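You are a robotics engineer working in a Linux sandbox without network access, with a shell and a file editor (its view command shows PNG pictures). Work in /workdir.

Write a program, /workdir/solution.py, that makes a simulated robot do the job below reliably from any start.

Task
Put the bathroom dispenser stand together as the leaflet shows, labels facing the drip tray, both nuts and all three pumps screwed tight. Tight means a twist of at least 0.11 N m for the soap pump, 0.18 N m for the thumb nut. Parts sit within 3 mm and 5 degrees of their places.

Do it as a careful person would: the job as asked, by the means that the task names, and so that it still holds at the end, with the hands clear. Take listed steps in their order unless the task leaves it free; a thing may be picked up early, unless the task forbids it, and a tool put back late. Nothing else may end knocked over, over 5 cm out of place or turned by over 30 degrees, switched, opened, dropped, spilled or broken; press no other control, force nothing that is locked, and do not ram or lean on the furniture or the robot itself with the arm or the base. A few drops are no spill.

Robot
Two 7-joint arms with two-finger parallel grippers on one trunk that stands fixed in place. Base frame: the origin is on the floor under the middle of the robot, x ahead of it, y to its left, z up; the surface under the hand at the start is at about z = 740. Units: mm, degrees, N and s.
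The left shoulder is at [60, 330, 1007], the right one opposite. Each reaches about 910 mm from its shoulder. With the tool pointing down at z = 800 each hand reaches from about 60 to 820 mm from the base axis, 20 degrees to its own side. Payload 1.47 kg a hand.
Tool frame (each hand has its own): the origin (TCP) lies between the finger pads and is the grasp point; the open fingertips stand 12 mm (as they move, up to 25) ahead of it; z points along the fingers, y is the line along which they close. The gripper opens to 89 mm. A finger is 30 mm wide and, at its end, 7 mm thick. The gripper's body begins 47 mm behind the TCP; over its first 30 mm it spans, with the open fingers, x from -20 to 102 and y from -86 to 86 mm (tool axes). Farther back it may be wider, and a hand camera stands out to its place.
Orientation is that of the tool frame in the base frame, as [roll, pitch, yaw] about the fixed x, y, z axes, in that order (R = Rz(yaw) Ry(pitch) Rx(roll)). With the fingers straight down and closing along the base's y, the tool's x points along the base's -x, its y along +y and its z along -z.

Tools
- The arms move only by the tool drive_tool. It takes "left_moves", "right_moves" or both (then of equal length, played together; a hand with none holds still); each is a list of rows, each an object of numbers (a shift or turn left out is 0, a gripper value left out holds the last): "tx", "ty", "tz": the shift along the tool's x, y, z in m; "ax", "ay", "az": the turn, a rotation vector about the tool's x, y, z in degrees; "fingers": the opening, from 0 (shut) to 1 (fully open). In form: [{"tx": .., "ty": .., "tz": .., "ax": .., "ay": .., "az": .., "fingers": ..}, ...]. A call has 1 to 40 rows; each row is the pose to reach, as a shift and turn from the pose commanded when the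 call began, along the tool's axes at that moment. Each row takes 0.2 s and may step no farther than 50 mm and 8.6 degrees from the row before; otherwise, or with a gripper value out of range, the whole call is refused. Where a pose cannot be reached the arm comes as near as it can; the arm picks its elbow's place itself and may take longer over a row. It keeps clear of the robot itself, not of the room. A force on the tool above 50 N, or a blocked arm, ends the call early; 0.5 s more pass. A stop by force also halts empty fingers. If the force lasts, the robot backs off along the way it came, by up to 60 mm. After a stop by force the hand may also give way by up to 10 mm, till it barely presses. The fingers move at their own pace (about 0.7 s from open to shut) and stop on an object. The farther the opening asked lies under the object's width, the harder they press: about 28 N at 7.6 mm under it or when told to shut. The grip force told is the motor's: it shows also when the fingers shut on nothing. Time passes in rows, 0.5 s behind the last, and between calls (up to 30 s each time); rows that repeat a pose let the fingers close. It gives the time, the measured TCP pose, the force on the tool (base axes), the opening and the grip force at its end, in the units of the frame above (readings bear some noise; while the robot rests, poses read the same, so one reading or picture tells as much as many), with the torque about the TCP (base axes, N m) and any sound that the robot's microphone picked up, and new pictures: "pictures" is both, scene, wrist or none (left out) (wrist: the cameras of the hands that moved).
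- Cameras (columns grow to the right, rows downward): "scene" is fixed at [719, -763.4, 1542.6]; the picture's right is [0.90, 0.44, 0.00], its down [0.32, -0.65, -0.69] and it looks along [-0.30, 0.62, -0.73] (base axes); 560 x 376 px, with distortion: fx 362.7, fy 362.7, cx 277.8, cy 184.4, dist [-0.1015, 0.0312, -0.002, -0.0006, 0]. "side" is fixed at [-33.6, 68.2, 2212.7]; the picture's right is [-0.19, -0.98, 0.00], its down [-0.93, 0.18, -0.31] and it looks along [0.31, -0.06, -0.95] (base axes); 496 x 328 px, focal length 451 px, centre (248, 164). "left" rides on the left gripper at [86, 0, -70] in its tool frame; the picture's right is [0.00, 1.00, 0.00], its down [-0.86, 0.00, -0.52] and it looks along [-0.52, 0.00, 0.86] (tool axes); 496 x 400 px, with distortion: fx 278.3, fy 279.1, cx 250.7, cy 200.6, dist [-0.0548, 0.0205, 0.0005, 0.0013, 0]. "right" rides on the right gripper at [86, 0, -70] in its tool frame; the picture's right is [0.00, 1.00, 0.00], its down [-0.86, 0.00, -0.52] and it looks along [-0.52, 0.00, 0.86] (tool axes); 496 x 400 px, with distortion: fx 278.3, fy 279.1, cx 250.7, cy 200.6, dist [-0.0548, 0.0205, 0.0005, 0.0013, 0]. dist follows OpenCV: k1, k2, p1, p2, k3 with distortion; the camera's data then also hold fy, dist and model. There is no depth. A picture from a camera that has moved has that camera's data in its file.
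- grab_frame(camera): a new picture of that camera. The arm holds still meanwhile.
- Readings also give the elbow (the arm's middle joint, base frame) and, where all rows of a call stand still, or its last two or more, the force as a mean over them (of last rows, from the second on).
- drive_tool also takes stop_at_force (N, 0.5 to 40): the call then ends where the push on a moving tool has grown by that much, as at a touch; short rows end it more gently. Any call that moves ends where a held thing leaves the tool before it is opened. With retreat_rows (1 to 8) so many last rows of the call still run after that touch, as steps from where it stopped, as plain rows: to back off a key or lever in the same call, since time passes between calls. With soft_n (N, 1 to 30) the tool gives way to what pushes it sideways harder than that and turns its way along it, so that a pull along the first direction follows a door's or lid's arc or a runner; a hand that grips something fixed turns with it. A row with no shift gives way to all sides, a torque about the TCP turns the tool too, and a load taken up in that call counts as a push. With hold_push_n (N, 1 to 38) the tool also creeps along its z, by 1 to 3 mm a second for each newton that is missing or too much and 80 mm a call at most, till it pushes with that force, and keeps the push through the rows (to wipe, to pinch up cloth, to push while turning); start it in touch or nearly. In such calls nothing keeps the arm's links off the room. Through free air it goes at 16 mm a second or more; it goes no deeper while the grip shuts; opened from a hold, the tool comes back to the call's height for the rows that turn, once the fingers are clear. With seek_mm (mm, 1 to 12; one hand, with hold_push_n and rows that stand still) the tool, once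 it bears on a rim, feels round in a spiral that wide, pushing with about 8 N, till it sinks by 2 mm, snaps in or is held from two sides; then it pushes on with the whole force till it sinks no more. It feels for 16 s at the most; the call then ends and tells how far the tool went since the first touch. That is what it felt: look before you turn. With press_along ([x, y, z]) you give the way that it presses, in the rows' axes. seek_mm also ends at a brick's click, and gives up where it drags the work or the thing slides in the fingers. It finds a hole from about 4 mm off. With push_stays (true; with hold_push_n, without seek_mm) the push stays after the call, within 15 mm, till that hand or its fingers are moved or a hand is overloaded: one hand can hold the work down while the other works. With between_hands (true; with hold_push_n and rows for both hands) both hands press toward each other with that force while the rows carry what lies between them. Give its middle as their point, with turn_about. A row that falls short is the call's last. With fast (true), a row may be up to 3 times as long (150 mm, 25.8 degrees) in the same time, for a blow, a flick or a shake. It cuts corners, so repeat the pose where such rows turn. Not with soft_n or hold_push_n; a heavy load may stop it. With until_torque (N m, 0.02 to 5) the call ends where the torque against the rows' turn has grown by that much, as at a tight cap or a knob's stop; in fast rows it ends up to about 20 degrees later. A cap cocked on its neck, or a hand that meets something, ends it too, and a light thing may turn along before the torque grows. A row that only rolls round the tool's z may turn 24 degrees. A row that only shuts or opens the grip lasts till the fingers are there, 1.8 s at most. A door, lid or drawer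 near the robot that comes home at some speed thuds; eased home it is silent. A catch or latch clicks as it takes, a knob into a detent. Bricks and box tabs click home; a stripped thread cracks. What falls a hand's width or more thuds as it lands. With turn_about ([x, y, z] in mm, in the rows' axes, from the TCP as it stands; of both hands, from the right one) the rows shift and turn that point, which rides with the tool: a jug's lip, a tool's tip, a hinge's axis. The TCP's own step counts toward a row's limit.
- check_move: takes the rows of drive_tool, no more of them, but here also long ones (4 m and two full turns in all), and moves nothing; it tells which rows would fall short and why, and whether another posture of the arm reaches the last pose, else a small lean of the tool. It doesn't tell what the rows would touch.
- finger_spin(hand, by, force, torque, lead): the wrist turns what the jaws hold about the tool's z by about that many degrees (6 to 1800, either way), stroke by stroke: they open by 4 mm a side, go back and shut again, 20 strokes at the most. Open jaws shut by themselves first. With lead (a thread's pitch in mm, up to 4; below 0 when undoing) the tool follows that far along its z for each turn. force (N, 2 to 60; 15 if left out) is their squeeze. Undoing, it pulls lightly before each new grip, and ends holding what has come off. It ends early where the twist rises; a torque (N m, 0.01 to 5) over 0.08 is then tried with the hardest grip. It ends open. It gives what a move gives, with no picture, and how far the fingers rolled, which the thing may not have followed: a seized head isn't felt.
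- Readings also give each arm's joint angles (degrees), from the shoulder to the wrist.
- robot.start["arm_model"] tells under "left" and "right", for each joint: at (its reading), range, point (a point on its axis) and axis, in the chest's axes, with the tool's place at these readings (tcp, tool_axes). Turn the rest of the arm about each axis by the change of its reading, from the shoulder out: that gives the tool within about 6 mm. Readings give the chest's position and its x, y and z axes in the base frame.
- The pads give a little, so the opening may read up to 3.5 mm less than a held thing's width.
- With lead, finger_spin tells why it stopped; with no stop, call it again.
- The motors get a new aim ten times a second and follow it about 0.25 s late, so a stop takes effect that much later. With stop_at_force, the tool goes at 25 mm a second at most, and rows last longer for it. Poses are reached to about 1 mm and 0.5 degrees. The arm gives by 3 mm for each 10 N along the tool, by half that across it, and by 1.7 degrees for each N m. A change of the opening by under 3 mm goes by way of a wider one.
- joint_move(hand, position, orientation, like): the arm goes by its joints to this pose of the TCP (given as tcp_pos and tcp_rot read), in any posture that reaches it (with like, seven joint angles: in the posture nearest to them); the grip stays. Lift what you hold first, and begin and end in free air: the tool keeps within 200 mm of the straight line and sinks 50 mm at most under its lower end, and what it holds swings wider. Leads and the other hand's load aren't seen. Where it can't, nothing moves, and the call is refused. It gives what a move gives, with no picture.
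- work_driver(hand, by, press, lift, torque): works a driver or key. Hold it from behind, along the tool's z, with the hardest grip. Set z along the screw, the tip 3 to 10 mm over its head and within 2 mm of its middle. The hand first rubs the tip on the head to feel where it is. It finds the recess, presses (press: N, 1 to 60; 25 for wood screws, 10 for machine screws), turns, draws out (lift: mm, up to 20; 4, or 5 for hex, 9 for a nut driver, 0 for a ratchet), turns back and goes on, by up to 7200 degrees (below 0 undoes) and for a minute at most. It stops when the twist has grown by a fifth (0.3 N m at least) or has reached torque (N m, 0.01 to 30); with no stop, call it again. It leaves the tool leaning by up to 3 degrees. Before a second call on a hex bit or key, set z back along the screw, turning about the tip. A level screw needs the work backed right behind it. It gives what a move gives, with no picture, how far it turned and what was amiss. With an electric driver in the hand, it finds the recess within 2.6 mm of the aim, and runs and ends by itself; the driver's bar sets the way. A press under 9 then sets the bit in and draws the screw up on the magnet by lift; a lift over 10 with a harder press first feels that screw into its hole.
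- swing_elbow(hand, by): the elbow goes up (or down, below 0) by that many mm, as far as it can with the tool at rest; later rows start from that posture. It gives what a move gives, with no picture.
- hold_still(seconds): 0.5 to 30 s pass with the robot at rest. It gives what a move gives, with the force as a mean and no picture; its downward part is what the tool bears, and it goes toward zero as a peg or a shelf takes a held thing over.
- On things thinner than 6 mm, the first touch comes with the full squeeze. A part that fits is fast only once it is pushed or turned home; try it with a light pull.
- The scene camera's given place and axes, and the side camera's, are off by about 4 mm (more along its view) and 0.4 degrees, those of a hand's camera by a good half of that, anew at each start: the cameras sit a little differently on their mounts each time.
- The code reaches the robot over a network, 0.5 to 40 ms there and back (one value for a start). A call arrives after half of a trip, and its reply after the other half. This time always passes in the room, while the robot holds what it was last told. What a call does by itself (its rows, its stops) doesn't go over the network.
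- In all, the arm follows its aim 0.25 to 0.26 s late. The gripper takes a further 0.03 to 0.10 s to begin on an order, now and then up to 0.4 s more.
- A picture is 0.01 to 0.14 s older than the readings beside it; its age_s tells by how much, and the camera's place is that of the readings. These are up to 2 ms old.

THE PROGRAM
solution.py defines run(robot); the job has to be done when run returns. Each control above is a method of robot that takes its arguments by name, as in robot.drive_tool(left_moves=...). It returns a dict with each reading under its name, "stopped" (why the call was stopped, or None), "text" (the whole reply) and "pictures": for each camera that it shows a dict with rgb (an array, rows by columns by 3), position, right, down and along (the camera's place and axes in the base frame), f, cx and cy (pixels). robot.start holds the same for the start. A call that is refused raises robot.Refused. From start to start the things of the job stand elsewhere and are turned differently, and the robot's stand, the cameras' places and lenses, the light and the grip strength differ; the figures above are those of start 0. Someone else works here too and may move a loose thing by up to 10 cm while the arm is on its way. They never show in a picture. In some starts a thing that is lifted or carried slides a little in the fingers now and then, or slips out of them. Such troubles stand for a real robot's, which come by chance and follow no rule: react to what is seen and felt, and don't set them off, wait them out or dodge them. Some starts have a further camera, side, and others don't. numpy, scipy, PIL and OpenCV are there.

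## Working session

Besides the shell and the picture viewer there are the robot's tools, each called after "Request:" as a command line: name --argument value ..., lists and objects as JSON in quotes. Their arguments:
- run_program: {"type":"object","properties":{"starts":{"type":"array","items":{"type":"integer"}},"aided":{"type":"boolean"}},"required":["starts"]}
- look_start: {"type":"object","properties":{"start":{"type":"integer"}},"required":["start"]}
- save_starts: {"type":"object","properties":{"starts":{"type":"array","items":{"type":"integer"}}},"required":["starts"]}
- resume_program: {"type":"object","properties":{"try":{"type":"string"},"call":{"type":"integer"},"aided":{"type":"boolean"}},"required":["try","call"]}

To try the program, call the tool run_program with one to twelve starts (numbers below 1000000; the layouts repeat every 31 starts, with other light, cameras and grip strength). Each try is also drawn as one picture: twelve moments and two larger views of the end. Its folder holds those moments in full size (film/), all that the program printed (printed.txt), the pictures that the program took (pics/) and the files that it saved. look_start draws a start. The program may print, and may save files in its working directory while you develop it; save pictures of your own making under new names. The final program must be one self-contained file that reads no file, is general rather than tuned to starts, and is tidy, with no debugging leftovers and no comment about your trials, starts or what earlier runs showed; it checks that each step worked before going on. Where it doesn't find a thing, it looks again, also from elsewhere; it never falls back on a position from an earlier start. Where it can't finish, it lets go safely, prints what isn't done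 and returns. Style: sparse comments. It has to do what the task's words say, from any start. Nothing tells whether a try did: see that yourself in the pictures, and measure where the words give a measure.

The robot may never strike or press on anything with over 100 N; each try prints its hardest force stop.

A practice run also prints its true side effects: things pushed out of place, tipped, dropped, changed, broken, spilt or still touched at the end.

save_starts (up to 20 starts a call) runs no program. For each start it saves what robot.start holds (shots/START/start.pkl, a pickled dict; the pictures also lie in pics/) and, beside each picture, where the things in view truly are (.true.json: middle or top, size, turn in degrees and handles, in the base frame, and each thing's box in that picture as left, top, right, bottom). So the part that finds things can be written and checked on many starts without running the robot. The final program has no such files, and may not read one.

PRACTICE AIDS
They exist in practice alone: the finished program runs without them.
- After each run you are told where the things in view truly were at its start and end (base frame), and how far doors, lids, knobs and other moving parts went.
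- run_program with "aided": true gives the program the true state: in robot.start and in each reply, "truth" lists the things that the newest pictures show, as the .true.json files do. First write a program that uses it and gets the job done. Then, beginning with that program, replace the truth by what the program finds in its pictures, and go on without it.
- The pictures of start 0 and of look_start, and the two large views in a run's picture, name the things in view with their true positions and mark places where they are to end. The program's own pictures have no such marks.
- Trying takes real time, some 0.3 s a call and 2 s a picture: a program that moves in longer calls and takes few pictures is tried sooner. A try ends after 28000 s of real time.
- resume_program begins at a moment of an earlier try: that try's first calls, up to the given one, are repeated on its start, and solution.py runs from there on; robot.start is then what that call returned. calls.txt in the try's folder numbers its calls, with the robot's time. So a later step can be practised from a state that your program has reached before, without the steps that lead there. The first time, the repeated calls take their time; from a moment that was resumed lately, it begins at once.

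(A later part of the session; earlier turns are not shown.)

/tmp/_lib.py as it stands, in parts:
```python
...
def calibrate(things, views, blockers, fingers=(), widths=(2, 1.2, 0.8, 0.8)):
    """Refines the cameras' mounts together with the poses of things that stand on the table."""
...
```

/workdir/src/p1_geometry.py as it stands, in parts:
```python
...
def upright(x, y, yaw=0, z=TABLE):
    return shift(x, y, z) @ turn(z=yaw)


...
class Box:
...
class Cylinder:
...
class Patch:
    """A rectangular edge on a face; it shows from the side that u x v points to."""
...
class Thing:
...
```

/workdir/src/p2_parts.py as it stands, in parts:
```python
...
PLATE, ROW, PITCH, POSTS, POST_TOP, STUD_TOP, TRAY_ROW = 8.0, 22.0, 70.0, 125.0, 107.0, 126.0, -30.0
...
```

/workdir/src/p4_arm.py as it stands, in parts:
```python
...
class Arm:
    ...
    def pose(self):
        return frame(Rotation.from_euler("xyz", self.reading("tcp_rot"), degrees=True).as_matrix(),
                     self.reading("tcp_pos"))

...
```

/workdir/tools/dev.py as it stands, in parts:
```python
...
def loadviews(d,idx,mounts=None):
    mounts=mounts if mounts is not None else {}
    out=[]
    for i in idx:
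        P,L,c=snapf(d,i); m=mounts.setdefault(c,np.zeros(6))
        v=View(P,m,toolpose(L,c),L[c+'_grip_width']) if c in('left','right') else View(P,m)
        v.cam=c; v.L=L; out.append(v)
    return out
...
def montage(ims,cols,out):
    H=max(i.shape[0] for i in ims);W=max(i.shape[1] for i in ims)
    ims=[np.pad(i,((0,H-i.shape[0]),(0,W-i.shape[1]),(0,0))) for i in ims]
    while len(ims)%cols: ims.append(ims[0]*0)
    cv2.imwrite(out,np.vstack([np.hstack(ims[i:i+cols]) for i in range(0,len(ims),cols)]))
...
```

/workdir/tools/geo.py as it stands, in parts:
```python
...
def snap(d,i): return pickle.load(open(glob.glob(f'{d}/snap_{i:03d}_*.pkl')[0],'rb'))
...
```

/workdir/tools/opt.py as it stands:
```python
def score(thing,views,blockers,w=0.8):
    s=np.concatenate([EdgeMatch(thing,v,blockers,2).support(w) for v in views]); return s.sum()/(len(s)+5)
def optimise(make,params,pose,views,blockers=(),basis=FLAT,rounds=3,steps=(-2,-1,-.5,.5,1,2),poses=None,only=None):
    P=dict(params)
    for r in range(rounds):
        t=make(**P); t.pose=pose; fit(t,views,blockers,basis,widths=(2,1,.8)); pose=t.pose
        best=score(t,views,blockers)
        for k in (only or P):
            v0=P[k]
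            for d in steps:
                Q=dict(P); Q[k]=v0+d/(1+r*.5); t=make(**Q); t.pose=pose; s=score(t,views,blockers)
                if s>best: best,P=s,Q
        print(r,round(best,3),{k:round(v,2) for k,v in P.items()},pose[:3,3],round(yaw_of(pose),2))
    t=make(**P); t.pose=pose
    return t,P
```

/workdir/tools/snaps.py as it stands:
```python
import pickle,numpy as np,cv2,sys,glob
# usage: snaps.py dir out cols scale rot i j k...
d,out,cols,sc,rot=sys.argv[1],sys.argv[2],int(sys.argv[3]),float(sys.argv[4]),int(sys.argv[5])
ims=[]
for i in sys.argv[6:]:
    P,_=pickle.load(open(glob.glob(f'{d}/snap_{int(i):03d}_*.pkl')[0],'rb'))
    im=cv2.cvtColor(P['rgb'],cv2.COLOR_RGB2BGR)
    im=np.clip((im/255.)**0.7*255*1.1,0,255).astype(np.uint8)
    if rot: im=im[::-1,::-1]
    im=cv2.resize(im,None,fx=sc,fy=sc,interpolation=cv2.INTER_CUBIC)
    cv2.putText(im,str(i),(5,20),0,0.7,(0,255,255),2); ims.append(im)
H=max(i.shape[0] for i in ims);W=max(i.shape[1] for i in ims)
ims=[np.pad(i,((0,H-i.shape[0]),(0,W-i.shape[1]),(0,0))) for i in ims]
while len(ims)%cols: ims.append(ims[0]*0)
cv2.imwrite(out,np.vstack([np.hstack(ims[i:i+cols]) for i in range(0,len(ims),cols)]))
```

```bash
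cd /workdir; grep -v "^snap" runs/009_start29/printed.txt | sed 's/stopped in row.*as far along as the tool got stopped/STOP/' | cut -c1-200 | sed -n '8,9p;19,36p;44,70p'; python3 tools/snaps.py runs/009_start29 view/a.png 4 1 1 14 15 16 17 18 26 27 28 29 36 37 38
```

```text
stand [ 479.7 -103.8  740. ] -84.84163523194354 [ -1.5  24.2 -16.5   1.7   0.1   0.2]
25.3 r jm [ 366.2 -509.4  865.2] err [-0.4 -0.4 -0.4] [ 0.3 -0.1  0.2] q[-29 -24  -2 166  56  18 -83] F[0.5 0.4 0.4] T[0.02, -0.01, 0.0] w0.1 g22.2 None
52.2 r grip [ 651.7 -375.9  968.2]  q[ -4  24  -1  84   2  71 -85] F[0.5 0.7 0.2] T[0.05, -0.02, 0.02] w55.0 g0.1 None
55.5 r jm [ 403.7 -508.8  872.9] err [-0.3  0.2  0.5] [ 0.1 -0.1 -0.1] q[-27  -8   0 142   0  46  48] F[ 0.3  0.4 -0.1] T[0.02, -0.03, 0.0] w55.0 g0.1 None
60.1 r go [ 403.2 -506.7  774.4] err [-0.8  2.3  2. ] [0.1 0.  0. ] q[-27   7   0 146   0  27  47] F[-0.8  0.1  0.1] T[-0.03, 0.06, -0.01] w55.0 g0.1 None
61.2 r grip [ 402.7 -506.9  774.4]  q[-27   7   0 146   0  27  47] F[-1.   0.4  0.6] T[0.03, 0.01, -0.01] w33.9 g28.0 None
63.0 r go [ 403.7 -509.   922.8] err [-0.3  0.   0.4] [0.1 0.  0. ] q[-26 -12  -1 138   0  55  48] F[ 0.7  0.1 -0.2] T[0.01, 0.01, 0.02] w33.9 g28.0 None
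65.0 r jm [ 449.6 -106.3  920.5] err [-0.2  0.2  0.1] [0.2 0.2 0. ] q[ 20  -1   9 126   0  55 114] F[0.3 0.6 0. ] T[0.01, 0.01, -0.03] w33.9 g27.8 None
66.6 r go [ 448.2 -107.8  800.1] err [-1.6 -1.3 -0.3] [0.1 0.  0. ] q[ 21  12   9 133  -3  35 117] F[ 0.1  0.  -1.2] T[-0.01, 0.01, 0.03] w33.9 g27.8 None
68.2 r go [ 449.6 -107.   790.8] err [-0.2 -0.5 13.4] [0.1 0.  0. ] q[ 21  14   9 133  -4  34 117] F[ 0.3 -0.3  1.1] T[0.03, 0.02, 0.02] w33.9 g27.9 STOP in row 5 (right hand): the force on the tool c
   T drip tray [450.0, -109.0, 764.0] -85.0 0 [756.0, 772.0] {}
69.2 r grip [ 449.1 -106.8  791. ]  q[ 21  13   9 133  -4  34 117] F[-2.1  0.2  1.1] T[0.0, 0.02, 0.0] w40.0 g0.1 None
71.0 r go [ 448.  -106.1  940.2] err [-1.6  0.9 -0.6] [0. 0. 0.] q[ 20  -2  10 124   1  58 114] F[-0.1  0.  -0.2] T[-0.05, -0.01, -0.01] w40.0 g0.1 None
   T drip tray [449.0, -106.0, 760.0] -85.0 0 [752.0, 768.0] {}
74.2 r jm [ 299.3 -559.6 1149.9] err [-0.7  0.4 -0.1] [ 0.  -0.1 -0.1] q[-42 -26  -1 112   0  94  -3] F[ 0.7 -0.7 -0.5] T[0.01, -0.03, -0.05] w40.0 g0.0 None
74.9 l grip [ 300.1  560.  1150.3]  q[-41 -26  -2 111  -1  94  -3] F[-0.2 -0.7  0.8] T[-0.01, -0.01, -0.03] w0.2 g23.0 None
77.3 l jm [357.3 116.1 945.3] err [-0.3 -0.9 -0.3] [ 0.2 -0.2  0.1] q[ 44 -34   0 159 -37  37  71] F[ 0.3  0.1 -0.3] T[0.05, 0.02, -0.04] w0.2 g22.5 None
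80.3 l jm [401.2  82.6 946. ] err [ 0.   0.5 -0.1] [ 0.3 -0.2  0. ] q[ 37  -8  -2 130   0  58 -44] F[-0.1  0.3 -0.2] T[-0.02, 0.02, -0.03] w0.2 g22.9 None
84.1 l jm [401.  151.7 946.3] err [-0.2 -0.2  0.2] [ 0.   0.2 -0.1] q[ 26 -14   2 136   0  60 108] F[-0.3 -0.2 -0.5] T[0.01, 0.02, -0.01] w0.2 g22.4 None
86.5 l jm [453.1 116.1 937.7] err [-0.5 -0.9 -0.2] [-0.  -0.2 -0.1] q[ 28   4  -1 116   4  68  25] F[ 0.4 -1.1 -0.1] T[0.02, 0.0, -0.01] w0.2 g23.1 None
104.3 l go [394.3 117.2 980. ] err [-0.7  0.2  0. ] [0.1 0.  0. ] q[ 30 -14   2 130   0  65 -39] F[ 0.3 -1.2 -2. ] T[0.0, 0.02, 0.02] w44.0 g27.8 None
105.9 l jm [495.3 -32.1 977.7] err [-0.  -0.  -0.3] [-0.1  0.2  0.1] q[ 40  18   0  92   0  70 -45] F[ 0.6 -0.3 -2.3] T[0.02, -0.05, 0.03] w44.0 g27.5 None
107.5 l go [496.4 -31.1 857.4] err [ 1.1  1.  -0.6] [-0.1  0.2  0.2] q[ 39  25   0 102   0  53 -45] F[-0.5 -0.1 -1.9] T[0.0, 0.05, 0.0] w44.0 g28.0 None
110.5 l go [496.4 -32.9 832.9] err [ 1.1 -0.8  7.9] [-0.   0.1  0.2] q[ 39  27   0 103   0  50 -45] F[0.7 0.2 0. ] T[0.07, -0.04, 0.02] w44.0 g27.3 STOP in row 12 (left hand): the force on the tool ch
   T shampoo bottle [496.0, -32.0, 811.0] -85.0 0 [752.0, 869.0] {}
111.5 l grip [496.4 -32.9 832.9]  q[ 39  27   0 103   0  50 -45] F[ 0.   0.6 -0.2] T[0.03, 0.04, -0.02] w56.5 g0.1 None
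113.0 l go [495.2 -30.9 961.1] err [-1.2  2.  -1.8] [0. 0. 0.] q[ 38  19   2  94   0  68 -45] F[ 0.3  0.6 -0.9] T[-0.02, 0.02, 0.03] w56.5 g0.1 None
   T shampoo bottle [496.0, -32.0, 810.0] -85.0 0 [752.0, 869.0] {}
114.0 l grip [495.4 -31.2 961.6]  q[ 38  19   2  94   0  68 -45] F[-0.8  0.5 -0.2] T[0.02, -0.01, 0.0] w70.3 g0.1 None
116.4 l jm [475.8 238.  930.2] err [-0.2  0.   0.2] [-0.1 -0.2  0.2] q[  19   -6   -6  130   -1   56 -123] F[ 0.3  0.7 -0.2] T[0.03, -0.02, -0.01] w70.3 g0.1 None
117.8 l go [474.4 239.3 822.3] err [-1.6  1.3  2.3] [-0.1  0.1  0.2] q[  18    5   -6  137    1   37 -124] F[-0.5  0.3  0.7] T[0.02, -0.01, 0.02] w70.3 g0.0 None
119.4 l grip [474.1 239.1 822.4]  q[  18    5   -6  137    1   38 -124] F[-0.2 -1.   0.4] T[0.02, 0.0, -0.02] w44.3 g28.1 None
121.1 l go [473.3 238.9 982.1] err [-2.7  0.9  2.1] [0.1 0.1 0.2] q[  12   -9    0  124    0   65 -123] F[-0.2 -0.2 -0.8] T[-0.03, 0.01, -0.01] w44.3 g27.5 None
123.5 l jm [ 501.7 -101.9  977.3] err [ 0.1 -0.1 -0.7] [-0.1  0.1 -0.2] q[ 44  30   0  75   0  75 -41] F[ 0.  -1.1 -2.4] T[0.03, 0.0, 0.03] w44.3 g28.1 None
125.0 l go [ 502.2 -100.8  856.5] err [ 0.6  1.  -1.5] [-0.3 -0.  -0.3] q[ 43  34   1  88   0  58 -41] F[ 0.  -0.4 -1.4] T[0.04, -0.01, 0.0] w44.3 g28.3 None
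128.0 l go [ 501.3 -101.2  834.4] err [-0.3  0.6  9.4] [-0.1  0.2 -0.2] q[ 43  36   1  88  -1  55 -40] F[ 0.   0.7 -0.5] T[0.08, 0.03, 0.0] w44.3 g28.4 STOP in row 12 (left hand): the force on the too
   T conditioner bottle [501.0, -101.0, 811.0] -85.0 0 [752.0, 869.0] {}
129.0 l grip [ 501.1 -100.   834.3]  q[ 43  36   1  89  -1  55 -40] F[0.  0.8 0.2] T[0.0, -0.02, 0.01] w56.4 g0.0 None
130.5 l go [ 500.4 -101.6  964.4] err [-0.9 -0.4  0. ] [-0.   0.  -0.1] q[ 43  30   2  77  -1  73 -40] F[-0.4  0.4  0.1] T[0.02, 0.0, -0.02] w56.4 g0.1 None
   T conditioner bottle [501.0, -101.0, 810.0] -85.0 0 [752.0, 869.0] {}
133.7 l jm [ 300.6  560.1 1149.9] err [ 0.6  0.1 -0.1] [ 0.2  0.1 -0.1] q[-42 -26  -1 111  -1  94  -3] F[-0.2 -0.1 -0.2] T[-0.02, 0.02, -0.02] w56.4 g0.1 None
134.8 r grip [ 299.9 -560.5 1150.3]  q[-42 -26  -1 111   0  94  -3] F[-0.8 -0.5  0.3] T[0.01, 0.02, 0.0] w70.2 g0.0 None
136.9 r jm [ 368.  -165.2  930.1] err [-1.   0.8  0.1] [-0.2 -0.3 -0.2] q[ 28 -21   0 144   0  57  36] F[ 0.3  0.  -1.3] T[-0.01, 0.0, 0.0] w70.2 g0.0 None
138.3 r go [ 369.8 -166.3  820.9] err [ 0.8 -0.3  0.9] [-0.1 -0.1 -0.3] q[ 28  -7   0 152   0  35  35] F[-0.7  0.3  1.2] T[-0.06, 0.0, -0.04] w70.2 g0.1 None
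139.9 r grip [ 369.5 -166.5  820.6]  q[ 28  -7   0 153   0  35  35] F[-0.7 -0.1 -0.6] T[0.04, 0.01, 0.02] w44.3 g28.2 None
141.8 r go [ 371.4 -164.4  979.5] err [ 2.4  1.6 -0.5] [-0.1 -0.1  0.1] q[ 27 -23   1 138   0  66  35] F[-0.7  0.4 -0.9] T[0.02, 0.0, 0.05] w44.3 g27.6 None
143.9 r jm [ 508.2 -171.9  978.1] err [ 0.3 -0.4  0.1] [-0.   0.   0.1] q[ 18   1   1 114   0  65 104] F[ 0.4 -0.5 -2.3] T[-0.01, -0.01, -0.03] w44.3 g27.3 None
```

View /workdir/view/a.png

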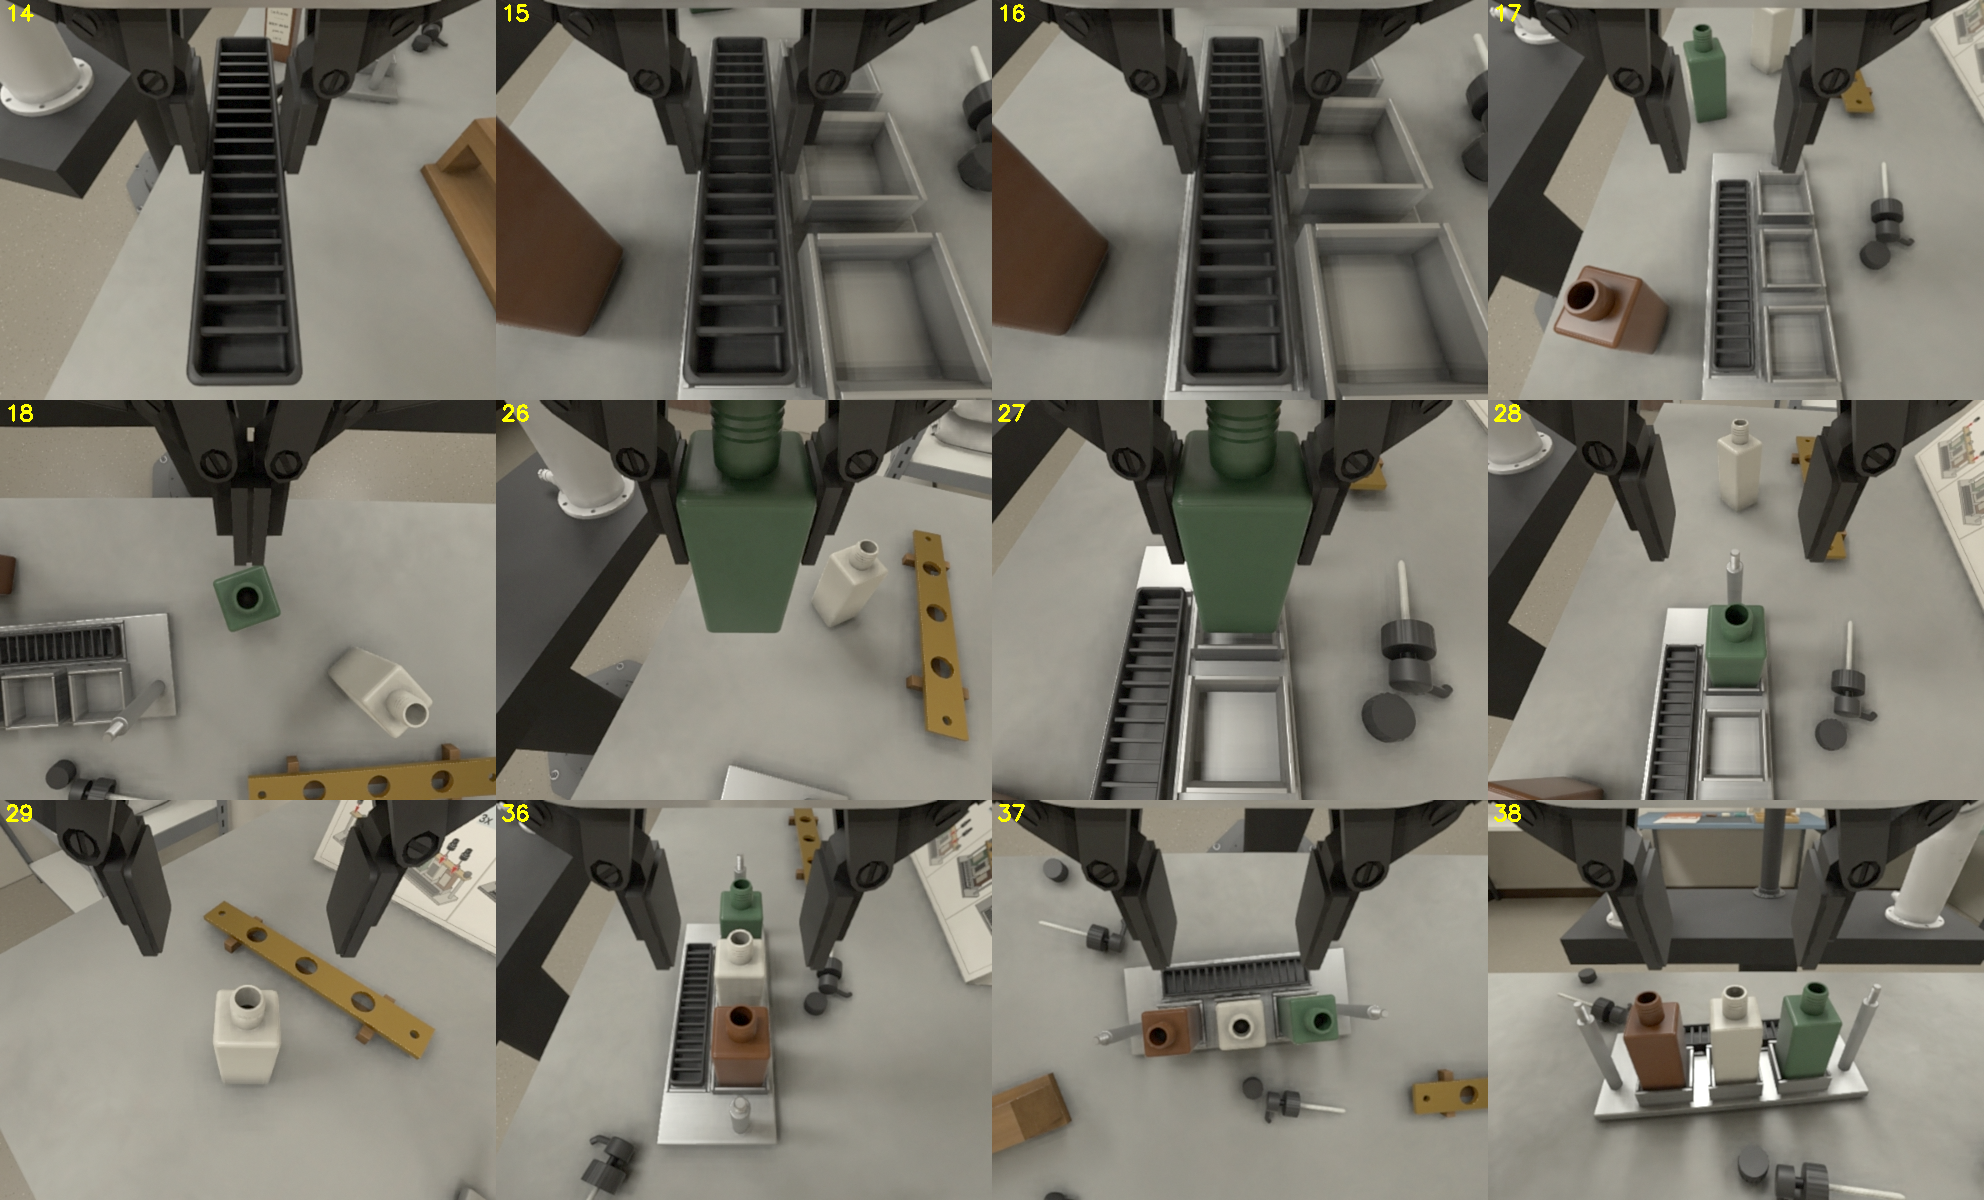

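```bash
cd /workdir; cat > /tmp/t3.py <<'E'
exec(open('/workdir/tools/dev.py').read()); exec(open('/workdir/tools/opt.py').read())
M={}
d='runs/009_start29'
VR=loadviews(d,[0,1,2,3],M); VL=loadviews(d,range(18,25),M)
def mk(L,W,H,ROW,PITCH,POSTS,PR,PT,SR,ST,TR,TL,TW,TZ,SI,SZ):
    SO=SI+1.5
    solids = [Box(L, W, (0, H)), Box(TL+1, (TR - TW-1, TR + TW+1), (H, TZ), edges=False)]
    marks = [Patch((0, TR, TZ), (TL, 0, 0), (0, TW, 0))]
    for x in (-PITCH, 0, PITCH):
        solids.append(Box((x - SO, x + SO), (ROW - SO, ROW + SO), (H, SZ), edges=False))
        marks += [Patch((x, ROW, SZ), (h, 0, 0), (0, h, 0)) for h in (SI,)]
    for x in (-POSTS, POSTS):
        solids += [Cylinder(PR, (H, PT), x, ROW), Cylinder(SR, (PT, ST), x, ROW)]
    return Thing("stand", solids, marks)
M0={'right':np.array([1.5,-0.15,-0.72,0.41,0.14,-0.03])}
V0=loadviews('runs/006_start0',range(10),M0)+loadviews('runs/004_start0',[12,13,14,15,16],M0)
for H in (8,10,12):
    P=dict(L=142-(H-8)/2,W=55,H=H,ROW=22,PITCH=70,POSTS=125,PR=6.5,PT=107+(H-8)/4,SR=3.5,ST=126,TR=-30,TL=92.5,TW=19.5,TZ=H+5.5,SI=25.5,SZ=H+20)
    M0['right'][:]=[1.5,-0.15,-0.72,0.41,0.14,-0.03]
    t=mk(**P); t.pose=upright(571.06,-115.57,-164.17); calibrate([t],V0,[t]); print(H,score(t,V0,[]),M0,t.pose[:3,3])
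    M['right'][:]=0
    t=mk(**P); t.pose=upright(479.7,-103.8,-84.8); calibrate([t],VR,[t]); print(H,score(t,VR,[]),M,t.pose[:3,3])
import geo
ims=[]
for i in (38,):
    P,_=geo.snap(d,i)
    im=cv2.resize(P['rgb'][170:340,90:410,::-1],None,fx=5,fy=5,interpolation=cv2.INTER_CUBIC); ims.append(im)
P,_=geo.snap(d,18); ims.append(cv2.resize(P['rgb'][170:400,90:410,::-1][::-1,::-1],None,fx=5,fy=5,interpolation=cv2.INTER_CUBIC))
montage(ims,1,'view/a.png')
E
PYTHONPATH=tools python3 /tmp/t3.py
```

```text
Traceback (most recent call last):
  File "/tmp/t3.py", line 1, in <module>
    exec(open('/workdir/tools/dev.py').read()); exec(open('/workdir/tools/opt.py').read())
    ~~~~^^^^^^^^^^^^^^^^^^^^^^^^^^^^^^^^^^^^^^
  File "<string>", line 2, in <module>
ModuleNotFoundError: No module named 'cv2'
```

View /workdir/view/a.png

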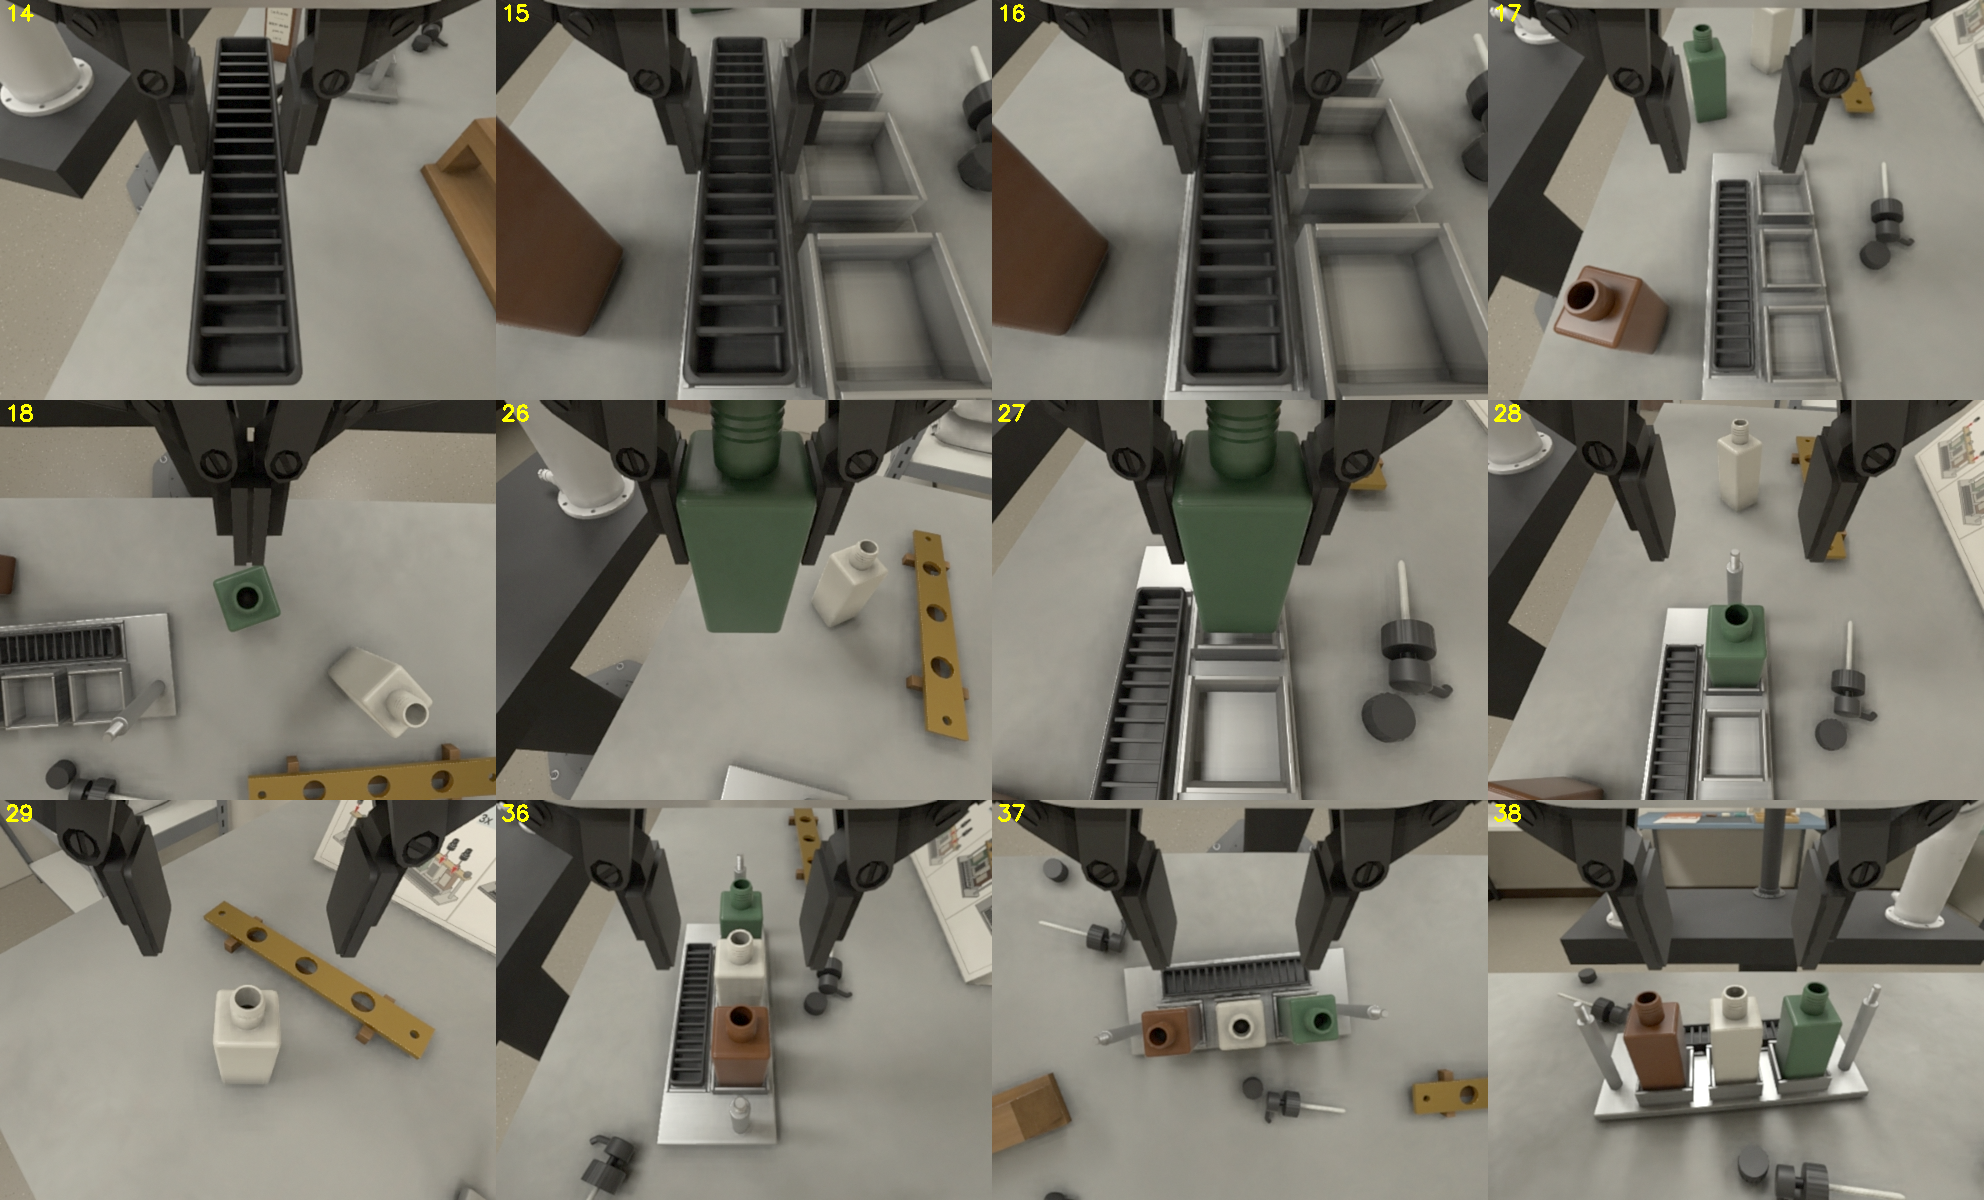

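```bash
cd /workdir; sed -i '1s/^/import sys; sys.path.append("\/workdir\/tools")\n/' tools/dev.py; python3 /tmp/t3.py
```

```text
8 0.5758923771151744 {'right': array([ 1.71, -1.74, -0.34,  0.14,  0.12,  0.21])} [ 570.75 -116.08  740.  ]
8 0.6379648708350977 {'right': array([-0.13,  2.38, -1.66,  0.16,  0.01,  0.02]), 'left': array([0., 0., 0., 0., 0., 0.])} [ 479.72 -103.76  740.  ]
10 0.5819820083428711 {'right': array([ 1.62, -1.02, -1.02,  0.14,  0.14,  0.17])} [ 570.65 -116.05  740.  ]
10 0.6540607079716417 {'right': array([-0.12,  1.72, -2.39, -0.01,  0.  ,  0.01]), 'left': array([0., 0., 0., 0., 0., 0.])} [ 479.74 -103.75  740.  ]
12 0.5462947219365392 {'right': array([ 1.31, -1.22, -1.41,  0.  ,  0.19, -0.02])} [ 570.81 -115.98  740.  ]
12 0.6468535081871267 {'right': array([-0.06,  1.02, -2.93, -0.18, -0.02,  0.  ]), 'left': array([0., 0., 0., 0., 0., 0.])} [ 479.8  -103.67  740.  ]
```

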